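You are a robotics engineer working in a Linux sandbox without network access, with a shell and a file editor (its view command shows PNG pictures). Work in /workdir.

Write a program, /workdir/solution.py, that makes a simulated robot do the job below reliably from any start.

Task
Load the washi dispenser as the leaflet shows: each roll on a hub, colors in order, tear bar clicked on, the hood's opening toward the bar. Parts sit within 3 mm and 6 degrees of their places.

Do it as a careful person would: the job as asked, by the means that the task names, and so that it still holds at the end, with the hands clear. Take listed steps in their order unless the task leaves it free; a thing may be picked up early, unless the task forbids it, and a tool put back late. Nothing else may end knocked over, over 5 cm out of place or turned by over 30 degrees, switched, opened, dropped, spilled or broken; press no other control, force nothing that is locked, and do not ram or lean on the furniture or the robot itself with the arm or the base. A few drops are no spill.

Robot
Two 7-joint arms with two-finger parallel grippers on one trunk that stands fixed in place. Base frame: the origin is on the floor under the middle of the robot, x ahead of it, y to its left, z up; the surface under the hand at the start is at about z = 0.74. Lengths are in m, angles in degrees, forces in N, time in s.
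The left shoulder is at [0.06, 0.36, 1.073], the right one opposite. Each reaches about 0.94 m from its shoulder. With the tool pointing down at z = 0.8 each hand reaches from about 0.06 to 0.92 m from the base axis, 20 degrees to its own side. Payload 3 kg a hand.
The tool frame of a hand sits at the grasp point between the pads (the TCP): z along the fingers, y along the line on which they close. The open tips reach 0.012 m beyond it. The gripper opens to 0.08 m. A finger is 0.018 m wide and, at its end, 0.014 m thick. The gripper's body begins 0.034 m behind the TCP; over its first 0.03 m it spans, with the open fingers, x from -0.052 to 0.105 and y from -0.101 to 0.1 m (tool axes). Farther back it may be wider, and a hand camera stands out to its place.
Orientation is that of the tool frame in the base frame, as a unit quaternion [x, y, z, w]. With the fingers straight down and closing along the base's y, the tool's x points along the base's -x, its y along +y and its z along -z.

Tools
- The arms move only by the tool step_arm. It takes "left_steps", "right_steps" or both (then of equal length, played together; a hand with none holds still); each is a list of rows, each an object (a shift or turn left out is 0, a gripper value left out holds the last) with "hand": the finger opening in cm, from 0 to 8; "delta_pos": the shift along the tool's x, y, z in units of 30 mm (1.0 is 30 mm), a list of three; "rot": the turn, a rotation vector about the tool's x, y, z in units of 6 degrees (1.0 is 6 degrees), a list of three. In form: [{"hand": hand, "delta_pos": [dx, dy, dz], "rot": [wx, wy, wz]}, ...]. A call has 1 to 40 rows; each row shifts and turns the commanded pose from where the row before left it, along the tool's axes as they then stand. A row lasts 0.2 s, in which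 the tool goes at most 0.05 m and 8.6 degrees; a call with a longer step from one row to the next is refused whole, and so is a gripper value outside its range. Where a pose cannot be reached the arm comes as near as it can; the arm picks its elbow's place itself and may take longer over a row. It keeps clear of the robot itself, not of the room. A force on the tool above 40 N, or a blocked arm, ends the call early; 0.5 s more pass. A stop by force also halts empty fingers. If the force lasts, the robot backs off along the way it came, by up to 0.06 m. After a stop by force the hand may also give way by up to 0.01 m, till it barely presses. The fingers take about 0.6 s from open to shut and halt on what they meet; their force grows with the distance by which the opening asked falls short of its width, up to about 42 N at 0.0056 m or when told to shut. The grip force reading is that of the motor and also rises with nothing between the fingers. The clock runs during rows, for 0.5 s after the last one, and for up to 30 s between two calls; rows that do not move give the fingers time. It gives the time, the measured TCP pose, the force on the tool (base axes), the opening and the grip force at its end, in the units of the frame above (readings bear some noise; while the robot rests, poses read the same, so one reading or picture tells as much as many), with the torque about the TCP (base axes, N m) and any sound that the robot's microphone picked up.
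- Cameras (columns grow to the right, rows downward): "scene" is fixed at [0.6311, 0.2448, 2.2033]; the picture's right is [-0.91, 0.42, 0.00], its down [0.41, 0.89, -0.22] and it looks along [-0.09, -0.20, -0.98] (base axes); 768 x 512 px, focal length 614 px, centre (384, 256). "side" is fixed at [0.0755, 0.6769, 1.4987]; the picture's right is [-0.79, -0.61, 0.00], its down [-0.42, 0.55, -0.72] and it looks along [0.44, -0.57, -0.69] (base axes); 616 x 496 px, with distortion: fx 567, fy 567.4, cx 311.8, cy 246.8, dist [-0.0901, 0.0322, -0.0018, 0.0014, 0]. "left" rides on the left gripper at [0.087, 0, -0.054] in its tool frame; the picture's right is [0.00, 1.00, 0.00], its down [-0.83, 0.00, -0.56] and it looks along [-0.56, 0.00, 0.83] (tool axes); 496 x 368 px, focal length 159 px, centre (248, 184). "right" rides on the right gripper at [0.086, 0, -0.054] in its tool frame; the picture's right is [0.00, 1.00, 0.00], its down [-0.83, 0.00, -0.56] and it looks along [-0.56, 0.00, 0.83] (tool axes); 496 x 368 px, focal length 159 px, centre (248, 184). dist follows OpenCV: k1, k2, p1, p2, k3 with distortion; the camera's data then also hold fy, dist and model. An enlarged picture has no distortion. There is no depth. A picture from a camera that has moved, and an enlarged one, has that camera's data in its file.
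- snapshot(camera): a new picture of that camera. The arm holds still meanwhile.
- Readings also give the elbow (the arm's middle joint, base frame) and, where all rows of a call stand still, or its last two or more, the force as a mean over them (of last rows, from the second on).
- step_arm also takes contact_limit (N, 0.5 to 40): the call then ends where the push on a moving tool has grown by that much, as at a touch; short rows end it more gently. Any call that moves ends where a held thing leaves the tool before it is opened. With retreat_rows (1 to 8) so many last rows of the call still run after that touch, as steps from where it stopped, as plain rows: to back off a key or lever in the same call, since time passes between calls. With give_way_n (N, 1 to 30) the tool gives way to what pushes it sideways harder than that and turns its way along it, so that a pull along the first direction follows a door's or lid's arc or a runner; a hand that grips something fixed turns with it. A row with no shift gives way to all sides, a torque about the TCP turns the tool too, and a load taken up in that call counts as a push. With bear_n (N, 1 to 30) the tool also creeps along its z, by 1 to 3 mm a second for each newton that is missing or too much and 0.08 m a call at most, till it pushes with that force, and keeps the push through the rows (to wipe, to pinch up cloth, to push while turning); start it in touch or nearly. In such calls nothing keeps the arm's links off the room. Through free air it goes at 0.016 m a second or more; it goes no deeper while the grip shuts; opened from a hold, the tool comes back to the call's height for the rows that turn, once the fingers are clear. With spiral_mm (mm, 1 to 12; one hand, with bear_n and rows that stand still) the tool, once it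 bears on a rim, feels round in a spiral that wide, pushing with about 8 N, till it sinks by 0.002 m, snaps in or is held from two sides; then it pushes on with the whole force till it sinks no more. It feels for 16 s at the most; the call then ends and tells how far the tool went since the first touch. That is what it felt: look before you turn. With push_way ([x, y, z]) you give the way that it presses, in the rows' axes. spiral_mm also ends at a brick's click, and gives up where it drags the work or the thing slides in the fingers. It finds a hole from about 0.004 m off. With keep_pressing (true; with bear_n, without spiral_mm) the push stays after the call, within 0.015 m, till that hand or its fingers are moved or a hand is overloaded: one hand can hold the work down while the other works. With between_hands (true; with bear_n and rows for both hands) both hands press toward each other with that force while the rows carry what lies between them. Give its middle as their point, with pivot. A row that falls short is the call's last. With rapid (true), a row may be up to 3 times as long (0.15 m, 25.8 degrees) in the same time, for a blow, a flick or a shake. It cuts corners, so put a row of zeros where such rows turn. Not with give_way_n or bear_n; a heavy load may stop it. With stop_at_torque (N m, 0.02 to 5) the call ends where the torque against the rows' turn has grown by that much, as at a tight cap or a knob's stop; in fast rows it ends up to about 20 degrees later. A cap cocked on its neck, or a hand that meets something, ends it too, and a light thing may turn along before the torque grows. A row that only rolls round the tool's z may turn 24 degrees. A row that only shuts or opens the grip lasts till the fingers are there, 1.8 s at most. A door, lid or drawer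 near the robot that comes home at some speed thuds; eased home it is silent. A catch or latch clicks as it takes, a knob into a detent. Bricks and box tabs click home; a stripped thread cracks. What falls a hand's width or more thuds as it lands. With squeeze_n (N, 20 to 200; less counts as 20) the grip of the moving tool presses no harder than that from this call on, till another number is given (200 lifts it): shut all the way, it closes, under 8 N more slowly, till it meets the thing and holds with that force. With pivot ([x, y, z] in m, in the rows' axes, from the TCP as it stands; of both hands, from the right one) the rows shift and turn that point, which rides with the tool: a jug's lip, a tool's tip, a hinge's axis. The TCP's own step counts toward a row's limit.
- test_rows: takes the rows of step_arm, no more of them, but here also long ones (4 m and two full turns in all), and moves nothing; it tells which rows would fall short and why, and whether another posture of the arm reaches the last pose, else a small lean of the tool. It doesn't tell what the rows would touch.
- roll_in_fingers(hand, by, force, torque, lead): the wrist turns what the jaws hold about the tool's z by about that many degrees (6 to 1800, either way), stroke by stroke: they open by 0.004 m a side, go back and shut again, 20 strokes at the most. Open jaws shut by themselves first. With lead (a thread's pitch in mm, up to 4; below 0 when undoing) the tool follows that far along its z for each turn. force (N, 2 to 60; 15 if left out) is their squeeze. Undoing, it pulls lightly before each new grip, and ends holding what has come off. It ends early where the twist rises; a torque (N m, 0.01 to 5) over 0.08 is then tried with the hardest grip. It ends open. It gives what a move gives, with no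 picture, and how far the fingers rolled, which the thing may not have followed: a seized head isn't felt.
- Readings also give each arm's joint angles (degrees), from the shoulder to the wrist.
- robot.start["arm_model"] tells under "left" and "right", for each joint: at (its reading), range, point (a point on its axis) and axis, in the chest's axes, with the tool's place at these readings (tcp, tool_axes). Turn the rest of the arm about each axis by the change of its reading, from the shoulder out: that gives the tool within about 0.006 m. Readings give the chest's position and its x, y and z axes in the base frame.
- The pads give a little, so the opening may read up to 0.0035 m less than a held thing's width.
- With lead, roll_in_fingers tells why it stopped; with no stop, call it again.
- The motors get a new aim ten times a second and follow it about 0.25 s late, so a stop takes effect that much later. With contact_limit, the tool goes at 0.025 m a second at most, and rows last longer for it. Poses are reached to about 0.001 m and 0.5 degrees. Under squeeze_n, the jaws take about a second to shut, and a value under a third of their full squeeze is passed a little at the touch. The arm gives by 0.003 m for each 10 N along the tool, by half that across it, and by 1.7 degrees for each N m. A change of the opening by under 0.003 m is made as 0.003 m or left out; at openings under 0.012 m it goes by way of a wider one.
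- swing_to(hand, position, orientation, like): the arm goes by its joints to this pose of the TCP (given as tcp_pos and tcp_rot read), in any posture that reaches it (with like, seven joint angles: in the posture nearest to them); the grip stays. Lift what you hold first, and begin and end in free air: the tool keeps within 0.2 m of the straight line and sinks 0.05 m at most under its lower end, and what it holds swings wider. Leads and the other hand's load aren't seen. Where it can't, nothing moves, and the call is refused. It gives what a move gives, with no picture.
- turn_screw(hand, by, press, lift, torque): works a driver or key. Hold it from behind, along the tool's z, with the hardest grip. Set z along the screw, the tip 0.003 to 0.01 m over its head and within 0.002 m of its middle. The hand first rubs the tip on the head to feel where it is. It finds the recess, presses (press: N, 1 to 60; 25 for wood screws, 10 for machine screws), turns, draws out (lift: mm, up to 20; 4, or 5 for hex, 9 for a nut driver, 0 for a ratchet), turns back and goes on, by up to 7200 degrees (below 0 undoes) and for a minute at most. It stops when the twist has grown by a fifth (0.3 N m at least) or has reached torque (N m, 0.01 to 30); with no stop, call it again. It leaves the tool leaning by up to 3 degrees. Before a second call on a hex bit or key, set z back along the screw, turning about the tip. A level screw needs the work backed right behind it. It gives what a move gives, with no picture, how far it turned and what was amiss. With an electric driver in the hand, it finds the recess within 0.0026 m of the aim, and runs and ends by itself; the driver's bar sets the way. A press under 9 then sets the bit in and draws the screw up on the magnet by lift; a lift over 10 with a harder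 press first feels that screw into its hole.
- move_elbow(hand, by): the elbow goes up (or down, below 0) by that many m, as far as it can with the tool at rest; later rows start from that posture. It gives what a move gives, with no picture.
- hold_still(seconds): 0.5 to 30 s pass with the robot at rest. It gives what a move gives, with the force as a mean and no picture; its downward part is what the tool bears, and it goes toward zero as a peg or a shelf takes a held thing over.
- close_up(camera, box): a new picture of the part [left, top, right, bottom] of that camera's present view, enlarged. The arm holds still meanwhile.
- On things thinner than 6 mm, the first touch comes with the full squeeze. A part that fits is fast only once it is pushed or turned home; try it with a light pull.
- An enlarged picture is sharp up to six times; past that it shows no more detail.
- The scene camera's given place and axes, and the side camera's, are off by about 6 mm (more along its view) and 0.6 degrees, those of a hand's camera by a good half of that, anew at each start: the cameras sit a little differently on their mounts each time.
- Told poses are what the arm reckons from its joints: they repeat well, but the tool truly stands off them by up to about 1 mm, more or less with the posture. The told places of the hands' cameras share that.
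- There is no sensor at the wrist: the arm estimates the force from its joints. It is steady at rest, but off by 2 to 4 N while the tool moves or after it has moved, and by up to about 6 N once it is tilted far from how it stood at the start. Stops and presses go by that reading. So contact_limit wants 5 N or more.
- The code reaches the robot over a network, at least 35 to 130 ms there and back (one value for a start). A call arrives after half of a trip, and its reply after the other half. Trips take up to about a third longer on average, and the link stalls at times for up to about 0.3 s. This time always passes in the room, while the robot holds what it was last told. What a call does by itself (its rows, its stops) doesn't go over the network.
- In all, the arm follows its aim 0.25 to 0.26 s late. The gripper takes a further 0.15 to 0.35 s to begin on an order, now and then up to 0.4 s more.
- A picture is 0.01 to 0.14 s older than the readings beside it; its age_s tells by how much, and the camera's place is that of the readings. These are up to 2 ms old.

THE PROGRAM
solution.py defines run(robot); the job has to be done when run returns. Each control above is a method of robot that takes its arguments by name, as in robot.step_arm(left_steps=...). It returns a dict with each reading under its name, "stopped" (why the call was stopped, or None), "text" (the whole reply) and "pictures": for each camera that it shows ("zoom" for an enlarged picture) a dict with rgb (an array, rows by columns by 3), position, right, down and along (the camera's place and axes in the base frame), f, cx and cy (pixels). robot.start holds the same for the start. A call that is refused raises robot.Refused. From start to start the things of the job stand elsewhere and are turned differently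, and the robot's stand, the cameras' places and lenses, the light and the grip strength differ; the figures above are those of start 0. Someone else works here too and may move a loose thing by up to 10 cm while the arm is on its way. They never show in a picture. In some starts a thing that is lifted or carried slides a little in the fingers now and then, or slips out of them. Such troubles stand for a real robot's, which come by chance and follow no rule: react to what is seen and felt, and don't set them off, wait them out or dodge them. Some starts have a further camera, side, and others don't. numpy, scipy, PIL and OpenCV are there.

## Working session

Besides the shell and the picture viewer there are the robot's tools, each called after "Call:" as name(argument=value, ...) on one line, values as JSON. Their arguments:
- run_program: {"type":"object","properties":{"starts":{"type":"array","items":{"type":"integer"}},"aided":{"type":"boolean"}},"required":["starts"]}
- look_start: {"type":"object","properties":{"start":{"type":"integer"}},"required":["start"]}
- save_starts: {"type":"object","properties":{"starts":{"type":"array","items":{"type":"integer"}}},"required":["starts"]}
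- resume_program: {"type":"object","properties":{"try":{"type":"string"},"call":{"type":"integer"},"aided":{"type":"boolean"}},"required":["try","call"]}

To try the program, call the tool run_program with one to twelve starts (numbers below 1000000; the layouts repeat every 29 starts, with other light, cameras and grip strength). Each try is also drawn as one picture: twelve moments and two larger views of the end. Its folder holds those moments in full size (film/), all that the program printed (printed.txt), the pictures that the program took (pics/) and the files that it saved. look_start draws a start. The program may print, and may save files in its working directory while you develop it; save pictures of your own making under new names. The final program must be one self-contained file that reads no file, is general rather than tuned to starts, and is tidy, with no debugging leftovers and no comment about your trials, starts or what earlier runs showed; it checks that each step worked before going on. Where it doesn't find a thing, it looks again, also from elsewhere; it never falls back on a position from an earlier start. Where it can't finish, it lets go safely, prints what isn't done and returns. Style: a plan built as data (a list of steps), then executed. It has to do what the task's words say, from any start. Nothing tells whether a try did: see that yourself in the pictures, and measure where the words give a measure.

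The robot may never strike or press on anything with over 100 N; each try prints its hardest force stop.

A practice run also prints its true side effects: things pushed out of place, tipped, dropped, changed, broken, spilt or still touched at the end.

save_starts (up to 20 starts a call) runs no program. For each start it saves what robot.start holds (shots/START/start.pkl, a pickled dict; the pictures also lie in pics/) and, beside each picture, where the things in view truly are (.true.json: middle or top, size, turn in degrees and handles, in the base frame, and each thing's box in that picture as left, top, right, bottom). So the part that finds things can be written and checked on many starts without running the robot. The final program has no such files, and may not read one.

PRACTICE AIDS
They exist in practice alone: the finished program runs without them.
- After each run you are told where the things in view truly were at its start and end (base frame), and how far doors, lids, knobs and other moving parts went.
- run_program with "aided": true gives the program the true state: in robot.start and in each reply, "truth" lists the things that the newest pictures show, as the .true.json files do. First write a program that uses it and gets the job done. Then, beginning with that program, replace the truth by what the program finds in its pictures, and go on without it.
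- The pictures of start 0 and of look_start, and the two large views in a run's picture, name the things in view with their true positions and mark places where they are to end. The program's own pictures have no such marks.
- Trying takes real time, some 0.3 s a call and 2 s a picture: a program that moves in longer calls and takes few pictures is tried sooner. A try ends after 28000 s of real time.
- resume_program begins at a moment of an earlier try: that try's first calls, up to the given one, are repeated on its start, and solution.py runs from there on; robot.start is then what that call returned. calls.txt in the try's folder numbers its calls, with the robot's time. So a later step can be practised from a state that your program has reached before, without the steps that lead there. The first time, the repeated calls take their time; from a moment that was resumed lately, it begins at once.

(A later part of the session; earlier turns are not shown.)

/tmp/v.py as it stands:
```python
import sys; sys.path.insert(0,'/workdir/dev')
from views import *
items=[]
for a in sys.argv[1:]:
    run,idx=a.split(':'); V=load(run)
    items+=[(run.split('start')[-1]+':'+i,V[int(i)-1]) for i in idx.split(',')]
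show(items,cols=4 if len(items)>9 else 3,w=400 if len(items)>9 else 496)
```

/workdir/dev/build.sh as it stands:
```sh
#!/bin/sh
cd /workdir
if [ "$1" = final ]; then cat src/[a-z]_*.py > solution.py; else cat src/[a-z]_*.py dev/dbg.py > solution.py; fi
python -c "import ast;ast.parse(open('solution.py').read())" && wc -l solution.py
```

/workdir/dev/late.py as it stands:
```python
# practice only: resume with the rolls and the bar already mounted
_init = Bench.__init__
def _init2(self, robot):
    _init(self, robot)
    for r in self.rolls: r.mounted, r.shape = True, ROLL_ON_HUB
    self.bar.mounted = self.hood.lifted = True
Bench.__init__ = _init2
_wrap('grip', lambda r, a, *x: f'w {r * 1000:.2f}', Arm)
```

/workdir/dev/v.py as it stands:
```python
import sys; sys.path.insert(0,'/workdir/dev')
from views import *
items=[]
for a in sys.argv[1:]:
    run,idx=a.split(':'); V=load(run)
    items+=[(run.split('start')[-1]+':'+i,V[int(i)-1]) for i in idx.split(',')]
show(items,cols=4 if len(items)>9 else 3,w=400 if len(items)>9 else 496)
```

Call:
resume_program(try="032_start124", call=562, aided=true)

```text
start 124: the program ran to its end; ended at 735 s after 0 calls; force stops 0; side effects: none; picture: runs/033_start124/film.png
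truly, at the start (base frame, m): dispenser base middle [0.515, -0.168, 0.773], turned -170.0 degrees; tape hub middle [0.765, -0.278, 0.754], turned 3.0 degrees; wide washi roll middle [0.611, 0.058, 0.757], turned -117.0 degrees; tape hub middle [0.542, -0.479, 0.763], turned -163.0 degrees; wide washi roll middle [0.469, -0.017, 0.757], turned -54.0 degrees; tape hub middle [0.517, -0.371, 0.763], turned 135.0 degrees; wide washi roll middle [0.455, 0.127, 0.757], turned 12.0 degrees; tape hub middle [0.453, -0.339, 0.763], turned 99.0 degrees; wide washi roll middle [0.725, -0.024, 0.757], turned -175.0 degrees; tape hub middle [0.621, -0.472, 0.763], turned 82.0 degrees; wide washi roll middle [0.438, 0.261, 0.754], turned -88.0 degrees; dispenser hood middle [0.567, 0.303, 0.782], turned -174.0 degrees; tear bar middle [0.678, -0.384, 0.763], turned 81.0 degrees; dispenser board middle [0.6, -0.1, 0.749], turned -90.0 degrees; burnisher middle [0.485, -0.79, 0.752], turned -86.0 degrees
truly, at the end (base frame, m): dispenser base middle [0.514, -0.165, 0.773], turned -169.0 degrees; tape hub middle [0.451, -0.185, 0.789], turned -80.0 degrees; wide washi roll middle [0.579, -0.161, 0.788], turned -80.0 degrees; tape hub middle [0.483, -0.179, 0.789], turned 100.0 degrees; wide washi roll middle [0.547, -0.167, 0.788], turned -79.0 degrees; tape hub middle [0.547, -0.167, 0.789], turned 101.0 degrees; wide washi roll middle [0.515, -0.173, 0.788], turned 101.0 degrees; tape hub middle [0.515, -0.173, 0.789], turned 101.0 degrees; wide washi roll middle [0.483, -0.179, 0.788], turned -80.0 degrees; tape hub middle [0.579, -0.161, 0.789], turned -79.0 degrees; wide washi roll middle [0.451, -0.185, 0.788], turned 100.0 degrees; dispenser hood middle [0.558, 0.019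, 0.783], turned -169.0 degrees; tear bar middle [0.508, -0.128, 0.781], turned -169.0 degrees; dispenser board middle [0.6, -0.1, 0.749], turned -90.0 degrees; dispenser leaflet middle [0.886, -0.012, 0.873], turned -93.0 degrees
ent call last):
  File "solution.py", line 2134, in run
    try: _run(_Robot(robot))
         ~~~~^^^^^^^^^^^^^^^
  File "solution.py", line 2021, in run
    bench = Bench(robot)
  File "solution.py", line 2142, in _init2
    _init(self, robot)
    ~~~~~^^^^^^^^^^^^^
  File "solution.py", line 1008, in __init__
    self.arms = [Arm(robot, 'left'), Arm(robot, 'right')]
                 ~~~^^^^^^^^^^^^^^^
  File "solution.py", line 692, in __init__
    self.lens = View(robot.start['pictures'][side], np.eye(4)).within(self.pose)
                     ~~~~~~~~~~~~~~~~~~~~~~~^^^^^^
KeyError: 'left'
```

```bash
cd /workdir; sed -i "s|^    _init(self, robot)|    robot.start = dict(robot.start, pictures={s: robot._r.snapshot(camera=s)['pictures'][s] for s in ('left', 'right')})\n    _init(self, robot)|" dev/late.py; dev/build.sh; cat dev/late.py >> solution.py
```

```text
2138 solution.py
```

Call:
resume_program(try="032_start124", call=562, aided=true)

```text
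start 124: the program ran to its end; ended at 1235 s after 315 calls; force stops 0; side effects: none; picture: runs/034_start124/film.png
truly, at the start (base frame, m): dispenser base middle [0.515, -0.168, 0.773], turned -170.0 degrees; tape hub middle [0.765, -0.278, 0.754], turned 3.0 degrees; wide washi roll middle [0.611, 0.058, 0.757], turned -117.0 degrees; tape hub middle [0.542, -0.479, 0.763], turned -163.0 degrees; wide washi roll middle [0.469, -0.017, 0.757], turned -54.0 degrees; tape hub middle [0.517, -0.371, 0.763], turned 135.0 degrees; wide washi roll middle [0.455, 0.127, 0.757], turned 12.0 degrees; tape hub middle [0.453, -0.339, 0.763], turned 99.0 degrees; wide washi roll middle [0.725, -0.024, 0.757], turned -175.0 degrees; tape hub middle [0.621, -0.472, 0.763], turned 82.0 degrees; wide washi roll middle [0.438, 0.261, 0.754], turned -88.0 degrees; dispenser hood middle [0.567, 0.303, 0.782], turned -174.0 degrees; tear bar middle [0.678, -0.384, 0.763], turned 81.0 degrees; dispenser board middle [0.6, -0.1, 0.749], turned -90.0 degrees; burnisher middle [0.485, -0.79, 0.752], turned -86.0 degrees
truly, at the end (base frame, m): dispenser base middle [0.514, -0.165, 0.773], turned -169.0 degrees; wide washi roll middle [0.579, -0.161, 0.788], turned -79.0 degrees; wide washi roll middle [0.547, -0.167, 0.788], turned -79.0 degrees; tape hub middle [0.547, -0.167, 0.789], turned 101.0 degrees; wide washi roll middle [0.515, -0.173, 0.788], turned 101.0 degrees; tape hub middle [0.515, -0.173, 0.789], turned 101.0 degrees; wide washi roll middle [0.483, -0.179, 0.788], turned -80.0 degrees; tape hub middle [0.579, -0.161, 0.789], turned -79.0 degrees; wide washi roll middle [0.451, -0.185, 0.788], turned 100.0 degrees; dispenser hood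 middle [0.607, 0.142, 0.783], turned 60.0 degrees; tear bar middle [0.508, -0.128, 0.781], turned -169.0 degrees; burnisher middle [0.485, -0.79, 0.752], turned -86.0 degrees; caddy middle [0.635, -0.83, 0.757], turned -90.0 degrees
put the hood on: the right arm did not get where it was sent (stopped in row 1 (right hand): the held thing left the tool; the com
put the hood on: the hood is not where it was
put the hood on: the hood met something on its way down
empty the hands: the hood met something on its way down
Not done: find the parts; put the hood on
```

```bash
cd /workdir; grep -v -E "unwind|test_rows|^        [a-z]* [0-9] " runs/034_start124/log.txt | sed -n '/calibrate_camera right/,$p' | cut -c1-170 | head -90
```

```text
  816 c54  v19   calibrate_camera right BASE:0.46 BASE:0.33 BASE:0.51 BASE:0.44 (-0.2,-2.0,2.4,4.3,-5.1,-4.4) base BASE (0.514,-0.164,0.773) t0 y-169.5 err(0.2,0.7,0.4) T
  822 c56  v19    travel r (0.601,-0.298,1.030) yaw-0 lean8 J(-45,10,54,115,-8,67,13)
  826 c58  v19    travel l (0.603,0.102,1.028) yaw0 lean8 J(-8,19,36,103,-8,69,31)
  826 c63  v24   survey 
        base BASE (0.513,-0.165,0.773) t0 y-169.7 err(-1.0,-0.0,0.4) T0 Y-169.0
        hood HOOD (0.557,0.017,0.780) t148 y10.7 err(-1.4,-2.1,-2.6) T148 Y-169.0
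        tear bar BAR (0.506,-0.129,0.781) t0 y-169.7 err(-1.6,-0.6,-0.4) T0 Y-169.0 [5s]
  826 c63  v24   > put_hood_on hood
  835 c65  v24      travel r (0.552,-0.600,1.049) yaw0 lean0 J(-60,2,35,120,-1,58,-26)
  839 c67  v24     travel l (0.553,0.037,0.890) yaw-80 lean0 J(-10,29,44,117,-29,45,-27)
  844 c70  v25     travel l (0.559,0.044,0.889) yaw86 lean24 J(-1,23,31,125,24,28,93)
  844 c71  v26    examine HOOD:0.45 hood HOOD (0.560,0.018,0.781) t148 y11.4 err(2.0,-1.1,-2.0) T148 Y-169.0 (-0.27,-0.98,0.03,0.10)
  844 c71  v26    choose none
  844 c71  v26    > ferry
  844 c71  v26     choose hood right cost 8.5 (0.644,0.051,0.806) yaw101 lean13
  849 c73  v26      travel l (0.549,0.600,1.048) yaw0 lean0 J(-32,1,6,121,0,58,-26)
  854 c75  v26     travel r (0.645,0.043,0.862) yaw102 lean13 J(-5,53,46,91,-31,47,-54)
  854 c76  v27     inspect HOOD:0.46 hood HOOD (0.558,0.018,0.783) t147 y11.5 err(0.5,-1.3,0.2) T148 Y-169.0
  854 c76  v27     choose hood right cost 8.5 (0.643,0.051,0.809) yaw102 lean12
  859 c78  v27     feel short 0.8
  861 c80  v27     grip w 2.60
  862 c81  v27     > set_down right
  868 c83  v27      travel r (0.562,0.046,0.835) yaw-30 lean45 J(6,54,31,83,14,72,53)
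  868 c84  v28      measure_load HOOD:0.24 w5.6 held(-17.7,89.1,-6.3) ax(43,-0,38) hood HOOD (0.589,0.132,0.829) t86 y-119.5 err(10.3,-6.6,41.6) T168 Y81.0
  869 c85  v28      STOP stopped in row 1 (right hand): the held thing left the tool; the commanded pose is now the measured one
  869 c85  v28      ! set_down the right arm did not get where it was sent (stopped in row 1 (right hand): the held thing left the tool; the commanded pose is now the mea
  869 c85  v28     ! ferry the right arm did not get where it was sent (stopped in row 1 (right hand): the held thing left the tool; the commanded pose is now the measure
  869 c85  v28    ! put_hood_on the right arm did not get where it was sent (stopped in row 1 (right hand): the held thing left the tool; the commanded pose is now the me
  869 c85  v28   PRINT put the hood on: the right arm did not get where it was sent (stopped in row 1 (right hand): the held thing left the tool; the commanded pose is no
  869 c85  v28   > withdraw
  870 c86  v28    grip w 0.00
  871 c87  v28    grip w 5.90
  877 c90  v28    travel r (0.600,-0.301,1.029) yaw0 lean8 J(-16,7,23,116,-2,66,7)
  880 c92  v28    travel l (0.601,0.099,1.029) yaw0 lean8 J(-0,17,28,103,-5,69,29)
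  880 c97  v33   survey 
        base BASE (0.513,-0.165,0.773) t0 y-169.7 err(-0.9,-0.0,0.4) T0 Y-169.0
        hood HOOD (0.570,0.151,0.782) t178 y-90.5 err(0.1,2.9,-2.6) T180 Y90.0
        tear bar BAR (0.507,-0.129,0.781) t0 y-169.7 err(-1.5,-0.6,-0.4) T0 Y-169.0 [5s]
  880 c97  v33   > put_hood_on hood
  889 c99  v33      travel r (0.548,-0.600,1.051) yaw-0 lean0 J(-31,0,5,121,0,58,-26)
  890 c101 v33     travel l (0.549,0.151,0.892) yaw-0 lean0 J(-5,15,28,131,-11,37,30)
  897 c104 v34     travel l (0.590,0.150,0.893) yaw179 lean0 J(-31,31,54,121,-35,46,-136)
  897 c105 v35    examine HOOD:0.59 hood HOOD (0.570,0.148,0.785) t180 y-90.2 err(0.3,-0.3,0.4) T180 Y90.0 (-0.68,-0.20,0.09,-0.43)
  897 c105 v35    choose none
  897 c105 v35    > ferry
  897 c105 v35     choose hood left cost 10.5 (0.570,0.059,0.816) yaw180 lean45
  897 c105 v35     choose hood left cost 10.5 (0.570,0.059,0.816) yaw180 lean45
  901 c107 v35     travel l (0.595,0.058,0.859) yaw-180 lean45 J(-4,66,47,65,-17,102,-141)
  901 c108 v36      ! inspect the hood is not where it was HOOD:0.44
  901 c108 v36     ! ferry the hood is not where it was HOOD:0.44
  901 c108 v36    ! put_hood_on the hood is not where it was HOOD:0.44
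  901 c108 v36   PRINT put the hood on: the hood is not where it was
  901 c108 v36   > withdraw
  903 c109 v36    grip w 62.00
  911 c112 v36    travel l (0.601,0.100,1.031) yaw-0 lean8 J(0,17,27,103,-4,70,28)
  914 c114 v36    travel r (0.601,-0.300,1.030) yaw-0 lean8 J(-13,6,20,116,-1,66,8)
  914 c119 v41   survey 
        base BASE (0.513,-0.165,0.773) t0 y-169.7 err(-0.9,-0.2,0.4) T0 Y-169.0
        hood HOOD (0.636,0.185,0.780) t148 y-90.5 err(1.0,-0.7,-3.5) T148 Y90.0
        tear bar BAR (0.506,-0.129,0.781) t0 y-169.7 err(-1.5,-0.8,-0.4) T0 Y-169.0 [6s]
  914 c119 v41   > put_hood_on hood
  923 c121 v41      travel r (0.550,-0.599,1.049) yaw0 lean0 J(-28,1,2,121,0,58,-26)
  925 c123 v41     travel l (0.616,0.185,0.889) yaw-0 lean0 J(-3,22,21,120,-12,40,25)
  932 c126 v42     travel l (0.656,0.185,0.889) yaw179 lean0 J(-29,38,49,110,-37,50,-141)
  932 c127 v43    examine HOOD:0.52 hood HOOD (0.635,0.185,0.782) t148 y-90.1 err(0.4,-0.5,-0.6) T148 Y90.0 (-0.91,-0.30,0.43,0.20)
  932 c127 v43    choose none
  932 c127 v43    > ferry
  932 c127 v43     choose hood right cost 8.4 (0.651,0.096,0.809) yaw0 lean13
  939 c129 v43      travel l (0.549,0.600,1.050) yaw0 lean0 J(-54,1,28,121,-0,58,-25)
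  944 c131 v43     travel r (0.645,0.095,0.864) yaw-0 lean14 J(26,45,16,87,-30,42,58)
  944 c132 v44     inspect HOOD:0.38 hood HOOD (0.635,0.186,0.782) t147 y-90.4 err(-0.3,0.4,-0.7) T148 Y90.0
  944 c132 v44     choose hood right cost 8.5 (0.651,0.097,0.808) yaw-0 lean12
  951 c136 v44     feel short 0.7
  955 c140 v44     grip w 2.60
  956 c141 v44     > set_down right
  964 c143 v44      travel r (0.637,0.210,0.835) yaw180 lean45 J(29,61,30,73,-90,48,-77)
  964 c144 v45      measure_load HOOD:0.73 w2.6 held(-5.0,89.2,-3.7) ax(41,0,40) hood HOOD (0.667,0.120,0.835) t89 y90.0 err(1.7,-0.6,-0.5) T91 Y-90.0
  968 c147 v45      feel short 0.6
  970 c148 v45      grip w 55.40
  971 c150 v46      inspect HOOD:0.51 hood HOOD (0.667,0.120,0.779) t97 y90.4 err(0.6,0.1,0.4) T90 Y-90.0
  971 c150 v46   > put_hood_on hood
  978 c152 v46      travel r (0.546,-0.599,1.050) yaw-0 lean0 J(-34,0,8,121,0,58,-26)
  981 c154 v46     travel l (0.668,0.119,0.890) yaw0 lean12 J(-9,43,37,91,-22,66,34)
  988 c157 v47     travel l (0.687,0.121,0.889) yaw-180 lean1 J(-27,55,62,95,-53,64,-130)
  988 c158 v48    examine HOOD:0.45 hood HOOD (0.666,0.119,0.779) t91 y90.4 err(-0.2,-0.9,-0.1) T90 Y-90.0 (-0.71,-0.11,0.34,0.58)
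  988 c158 v48    choose none
  988 c158 v48    > ferry
  988 c158 v48     choose hood right cost 10.4 (0.635,0.208,0.779) yaw-180 lean44
  988 c158 v48     choose hood right cost 10.4 (0.635,0.208,0.779) yaw-180 lean44
  994 c160 v48      travel l (0.547,0.601,1.048) yaw0 lean1 J(-94,1,68,122,-1,58,-26)
```

```bash
cd /workdir; grep -v -E "unwind|test_rows|^        [a-z]* [0-9] " runs/034_start124/log.txt | sed -n '/ 994 c160/,$p' | grep -v -E "base BASE|tear bar BAR" | cut -c1-170 | head -60; python dev/v.py 034_start124:27,28,35,36,44,45,46,49,50
```

```text
  994 c160 v48      travel l (0.547,0.601,1.048) yaw0 lean1 J(-94,1,68,122,-1,58,-26)
 1008 c165 v48     travel r (0.610,0.208,0.823) yaw-179 lean44 J(30,58,27,78,-90,48,-73)
 1008 c166 v49     inspect HOOD:0.41 hood HOOD (0.666,0.120,0.778) t90 y91.0 err(0.4,-0.0,-1.3) T90 Y-90.0
 1008 c166 v49     choose hood right cost 10.5 (0.635,0.209,0.779) yaw-180 lean45
 1012 c168 v49     feel short 1.3
 1016 c172 v49     grip w 2.60
 1017 c173 v49     > set_down right
 1026 c178 v49      travel r (0.639,0.124,0.836) yaw165 lean45 J(25,52,27,86,-87,55,-64)
 1026 c179 v50      measure_load HOOD:0.74 w2.6 held(-4.6,89.1,-3.9) ax(40,-0,41) hood HOOD (0.645,0.031,0.835) t91 y75.1 err(1.0,-0.4,-2.1) T89 Y-105.0
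 1030 c181 v50      feel short 0.2
 1031 c182 v50      grip w 56.10
 1032 c184 v51      inspect HOOD:0.69 hood HOOD (0.647,0.030,0.768) t90 y74.7 err(2.4,-0.2,-11.3) T90 Y-105.0
 1032 c184 v51   > put_hood_on hood
 1039 c186 v51      travel r (0.552,-0.600,1.055) yaw0 lean0 J(-30,1,4,120,-0,59,-26)
 1043 c188 v51     travel l (0.627,0.034,0.877) yaw-15 lean0 J(-9,42,45,101,-38,52,37)
 1049 c191 v52     travel l (0.688,0.018,0.871) yaw165 lean12 J(-7,70,63,66,-53,85,-146)
 1049 c192 v53    examine HOOD:0.46 hood HOOD (0.646,0.030,0.778) t91 y74.6 err(0.7,-0.4,-0.6) T90 Y-105.0 (-0.97,-0.20,0.21,0.63)
 1049 c192 v53    choose none
 1049 c192 v53    > ferry
 1049 c192 v53     choose hood right cost 10.4 (0.640,0.124,0.779) yaw164 lean44
 1049 c192 v53     choose hood right cost 10.4 (0.640,0.124,0.779) yaw164 lean44
 1057 c194 v53      travel l (0.551,0.600,1.053) yaw0 lean0 J(-110,13,87,120,-15,61,-15)
 1066 c197 v53     travel r (0.618,0.130,0.823) yaw164 lean44 J(27,52,26,88,-86,54,-62)
 1066 c198 v54     inspect HOOD:0.43 hood HOOD (0.646,0.030,0.778) t91 y74.7 err(0.7,-0.1,-0.7) T90 Y-105.0
 1066 c198 v54     choose hood right cost 10.4 (0.640,0.124,0.779) yaw165 lean44
 1072 c202 v54     feel short 1.2
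 1074 c204 v54     grip w 2.60
 1075 c205 v54     > set_down right
 1077 c207 v54      travel r (0.616,0.190,0.835) yaw-180 lean45 J(28,55,28,82,-91,47,-72)
 1077 c208 v55      measure_load HOOD:0.73 w2.6 held(-4.0,89.5,-3.3) ax(40,0,41) hood HOOD (0.647,0.100,0.835) t90 y89.9 err(0.5,0.5,-1.4) T89 Y-90.0
 1081 c210 v55      feel short 0.8
 1083 c211 v55      grip w 56.40
 1084 c213 v56      inspect HOOD:0.60 hood HOOD (0.649,0.100,0.768) t90 y90.5 err(2.7,-0.0,-11.2) T90 Y-90.0
 1084 c213 v56   > put_hood_on hood
 1090 c215 v56      travel r (0.545,-0.599,1.054) yaw-0 lean0 J(-30,-0,4,121,-0,59,-26)
 1094 c217 v56     travel l (0.674,0.099,0.877) yaw0 lean24 J(10,49,16,72,-3,82,24)
 1101 c220 v57     travel l (0.691,0.101,0.872) yaw-179 lean12 J(-11,54,45,81,-32,71,-142)
 1101 c221 v58    examine HOOD:0.47 hood HOOD (0.647,0.099,0.779) t91 y90.4 err(0.7,-0.8,-0.3) T90 Y-90.0 (-0.85,-0.16,-0.44,0.55)
 1101 c221 v58    choose none
 1101 c221 v58    > ferry
 1101 c221 v58     choose hood right cost 10.4 (0.616,0.188,0.779) yaw-180 lean44
 1101 c221 v58     choose hood right cost 10.4 (0.616,0.188,0.779) yaw-180 lean44
 1108 c223 v58      travel l (0.550,0.600,1.049) yaw-0 lean0 J(-52,1,26,121,-1,59,-26)
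 1115 c225 v58     travel r (0.594,0.188,0.824) yaw-180 lean44 J(29,54,27,86,-92,47,-69)
 1115 c226 v59     inspect HOOD:0.44 hood HOOD (0.647,0.099,0.779) t90 y90.5 err(0.8,-0.6,-0.2) T90 Y-90.0
 1115 c226 v59     choose hood right cost 10.5 (0.616,0.188,0.778) yaw-179 lean45
 1120 c230 v59     feel short 0.4
 1124 c234 v59     grip w 2.60
 1125 c235 v59     > set_down right
 1127 c237 v59      travel r (0.596,0.189,0.836) yaw180 lean45 J(29,53,27,86,-92,47,-69)
 1127 c238 v60      measure_load HOOD:0.74 w2.6 held(-0.8,89.4,-19.6) ax(29,-0,50) hood HOOD (0.617,0.100,0.839) t105 y90.2 err(-7.1,-0.4,24.3) T105 Y-90.0
 1130 c240 v60       STOP stopped in row 7 (right hand): the force on the tool changed by as much as was asked; the commanded pose now lies on the row's line, as far alon
 1130 c240 v60      feel short 22.0
 1130 c240 v60      ! set_down the hood met something on its way down HOOD:0.74
 1130 c240 v60     ! ferry the hood met something on its way down HOOD:0.74
 1130 c240 v60    ! put_hood_on the hood met something on its way down HOOD:0.74
 1130 c240 v60   PRINT put the hood on: the hood met something on its way down
 1130 c240 v60   > withdraw
 1131 c241 v60    grip w 2.60
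 1133 c242 v60   > empty_hands
```

View /tmp/s.png

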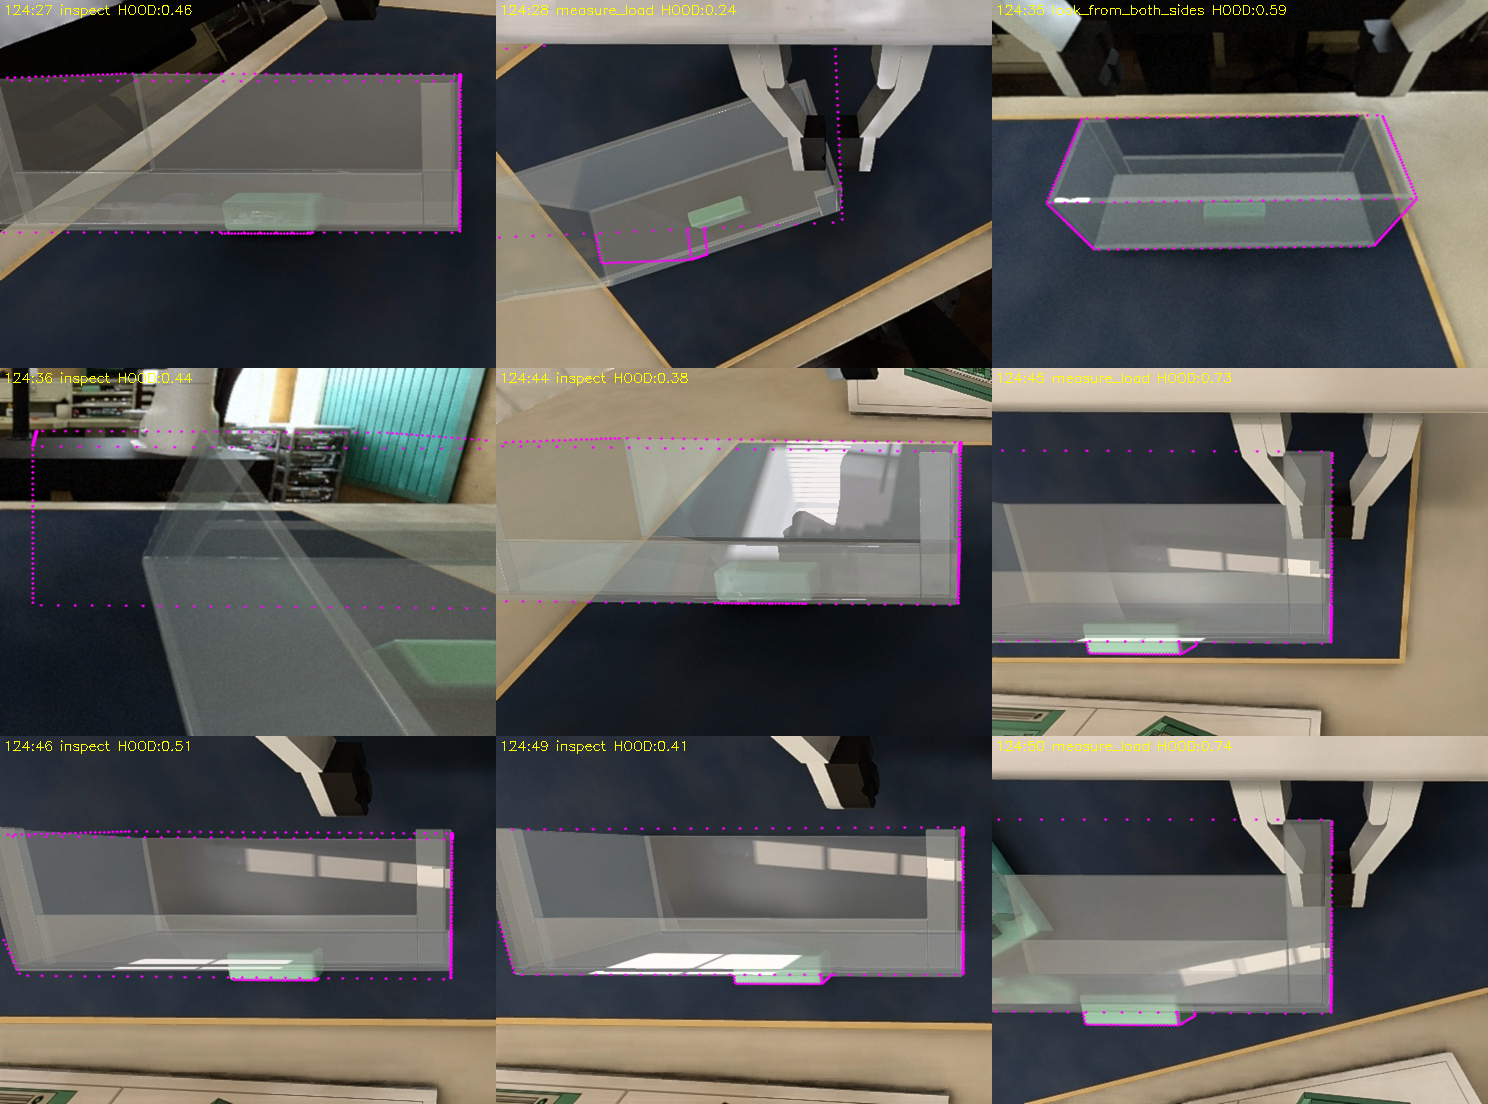

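```bash
cd /workdir; ls; ls dev; wc -l src/*; diff -r dev/src_032 src | head -300
```

```text
dev
dump.py
mont.py
pics
runs
shots
solution.py
src
start0
_all.py
base.py
basem.py
build.sh
cal.pkl
cal.py
collect.py
data.py
dbg.py
dims.py
drop.py
ed.py
exp.sh
final_032.py
fitdev.py
fix.pkl
hoodset.py
late.py
lib.py
p3.pkl
parts.py
plan.py
src_017
src_019
src_020
src_026
src_027
src_030
src_032
stats.py
sum.py
tb.py
util.py
v.py
views.py
  127 src/a_geometry.py
  209 src/b_shapes.py
  335 src/c_vision.py
  171 src/d_arm.py
  128 src/e_parts.py
  191 src/f_bench.py
  339 src/g_finding.py
  285 src/h_handling.py
  242 src/i_job.py
 2027 total
diff -r dev/src_032/c_vision.py src/c_vision.py
320c320
<     """Tells whether the mint of the hood's handle shows where this pose has it, in each view that takes it in."""
---
>     """Tells whether the hood's mint handle shows where this pose has it. Through the roof it may look too pale."""
322,323c322,325
<     colours = [np.median(view.colours(points), axis=0) for view in views if view.sees(points).all()]
<     return bool(colours) and min(mintness(colour / 200) for colour in colours) > 0.4
---
>     views = [view for view in views if view.sees(points).all()]
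>     mint = np.array([mintness(np.median(view.colours(points), axis=0) / 200) > 0.4 for view in views])
>     veiled = np.array([apply(inverse(pose), view.eye)[2] < HOOD_Z * MM for view in views])
>     return mint.any() and (mint | veiled).all()
diff -r dev/src_032/e_parts.py src/e_parts.py
49a50
>     lead_in: float = 0.0          # how far the hand comes and goes along its own line instead of straight up
65a67,71
> HOOD_BY_AN_END_WALL = [shift(x * MM, 0, 6 * MM) @ turn('x', 180) @ tool_at([0, 0, 0], yaw, -45)
>                        for x in both(HOOD_X - 1.3) for yaw in both(90)]
> # Height (mm), tilt and slope of a hood that has fallen onto the base, onto its side or onto its handle.
> HOOD_FALLS = [(21, 0, 0), (38, 0, 11), (38, 20, 0), (58, 0, 0), (58, 20, 0), (45, 0, 22), (39, 90, 0), (33, 90, 0),
>               (67, 138, 0), (73, 147, 0), (65, 147, 0), (71, 157, 0), (80, 178, 0)]
99,103c105,108
<     grasps=HOOD_ACROSS + HOOD_LENGTHWISE, opening=0.056, widths=(0.008, 0.045), squeeze=42,
<     rests=[(np.eye(4), 0)], landmark=(0, 0, HANDLE_Z * MM),
<     after_a_fall=lying(39, 90, 72) + [pose @ turn('y', slope) for height, lean, slope in
<                                       ((21, 0, 0), (38, 0, 11), (38, 20, 0), (58, 0, 0), (58, 20, 0), (45, 0, 22))
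<                                       for pose in lying(height, lean, 60)])
---
>     grasps=HOOD_ACROSS + HOOD_LENGTHWISE + HOOD_BY_AN_END_WALL,
>     opening=0.056, widths=(0.0005, 0.045), squeeze=42, lead_in=0.035,
>     rests=[(turn('x', a), abs(a) / 15) for a in either_way(0, 90)], landmark=(0, 0, HANDLE_Z * MM),
>     after_a_fall=[pose @ turn('y', slope) for height, lean, slope in HOOD_FALLS for pose in lying(height, lean, 60)])
diff -r dev/src_032/g_finding.py src/g_finding.py
103c103
<     """Tells whether the hood lies as it seemed to, or rolled over by a quarter turn."""
---
>     """Tells by its handle whether the hood lies as it seemed to, or rolled over."""
106,107c106,107
<     others = [search(HOOD, views, fit.pose @ rolled(degrees, HOOD_Z / 2), 8, HOODS.doubt) for degrees in both(90)]
<     return likelier(fit, strongest(others))
---
>     others = [search(HOOD, views, fit.pose @ rolled(a, HOOD_Z / 2), 8, HOODS.doubt) for a in (90, 180, 270)]
>     return strongest([other for other in others if handle_shows(views, other.pose)] or [fit])
135,136c135,136
<     arms = bench.arms if kind in (BARS, HOODS) else [bench.arms[int(place[1] < bench.board[1, 3])]]
<     views = [bench.look(arm, around) for arm in arms]
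---
>     arms = sorted(bench.arms, key=lambda arm: arm.sign * (bench.board[1, 3] - place[1]))
>     views = [bench.look(arm, around) for arm in (arms if kind in (BARS, HOODS) else arms[:1])]
diff -r dev/src_032/h_handling.py src/h_handling.py
12a13,17
> def standoff(tool, kind, distance=HOVER):
>     """The pose so far along the way on which a hand comes to a part, and leaves it again."""
>     return hover(tool @ shift(z=-kind.lead_in), max(distance - kind.lead_in, 0))
> 
> 
18c23
<         bench.travel(arm, hover(tool), kind.opening, then=[tool])
---
>         bench.travel(arm, standoff(tool, kind), kind.opening, then=[tool])
24c29
<         distance, turned = apart(hover(tool), arm.pose)
---
>         distance, turned = apart(standoff(tool, kind), arm.pose)
29c34
<     arm.settle(hover(tool, 0.025))
---
>     arm.settle(standoff(tool, kind, 0.025))
61c66
<     arm.load = arm.grasp = None
---
>     kind, arm.load, arm.grasp = arm.load.kind, None, None
63c68
<     arm.move(hover(arm.pose))
---
>     arm.move(standoff(arm.pose, kind, 0), standoff(arm.pose, kind))
```

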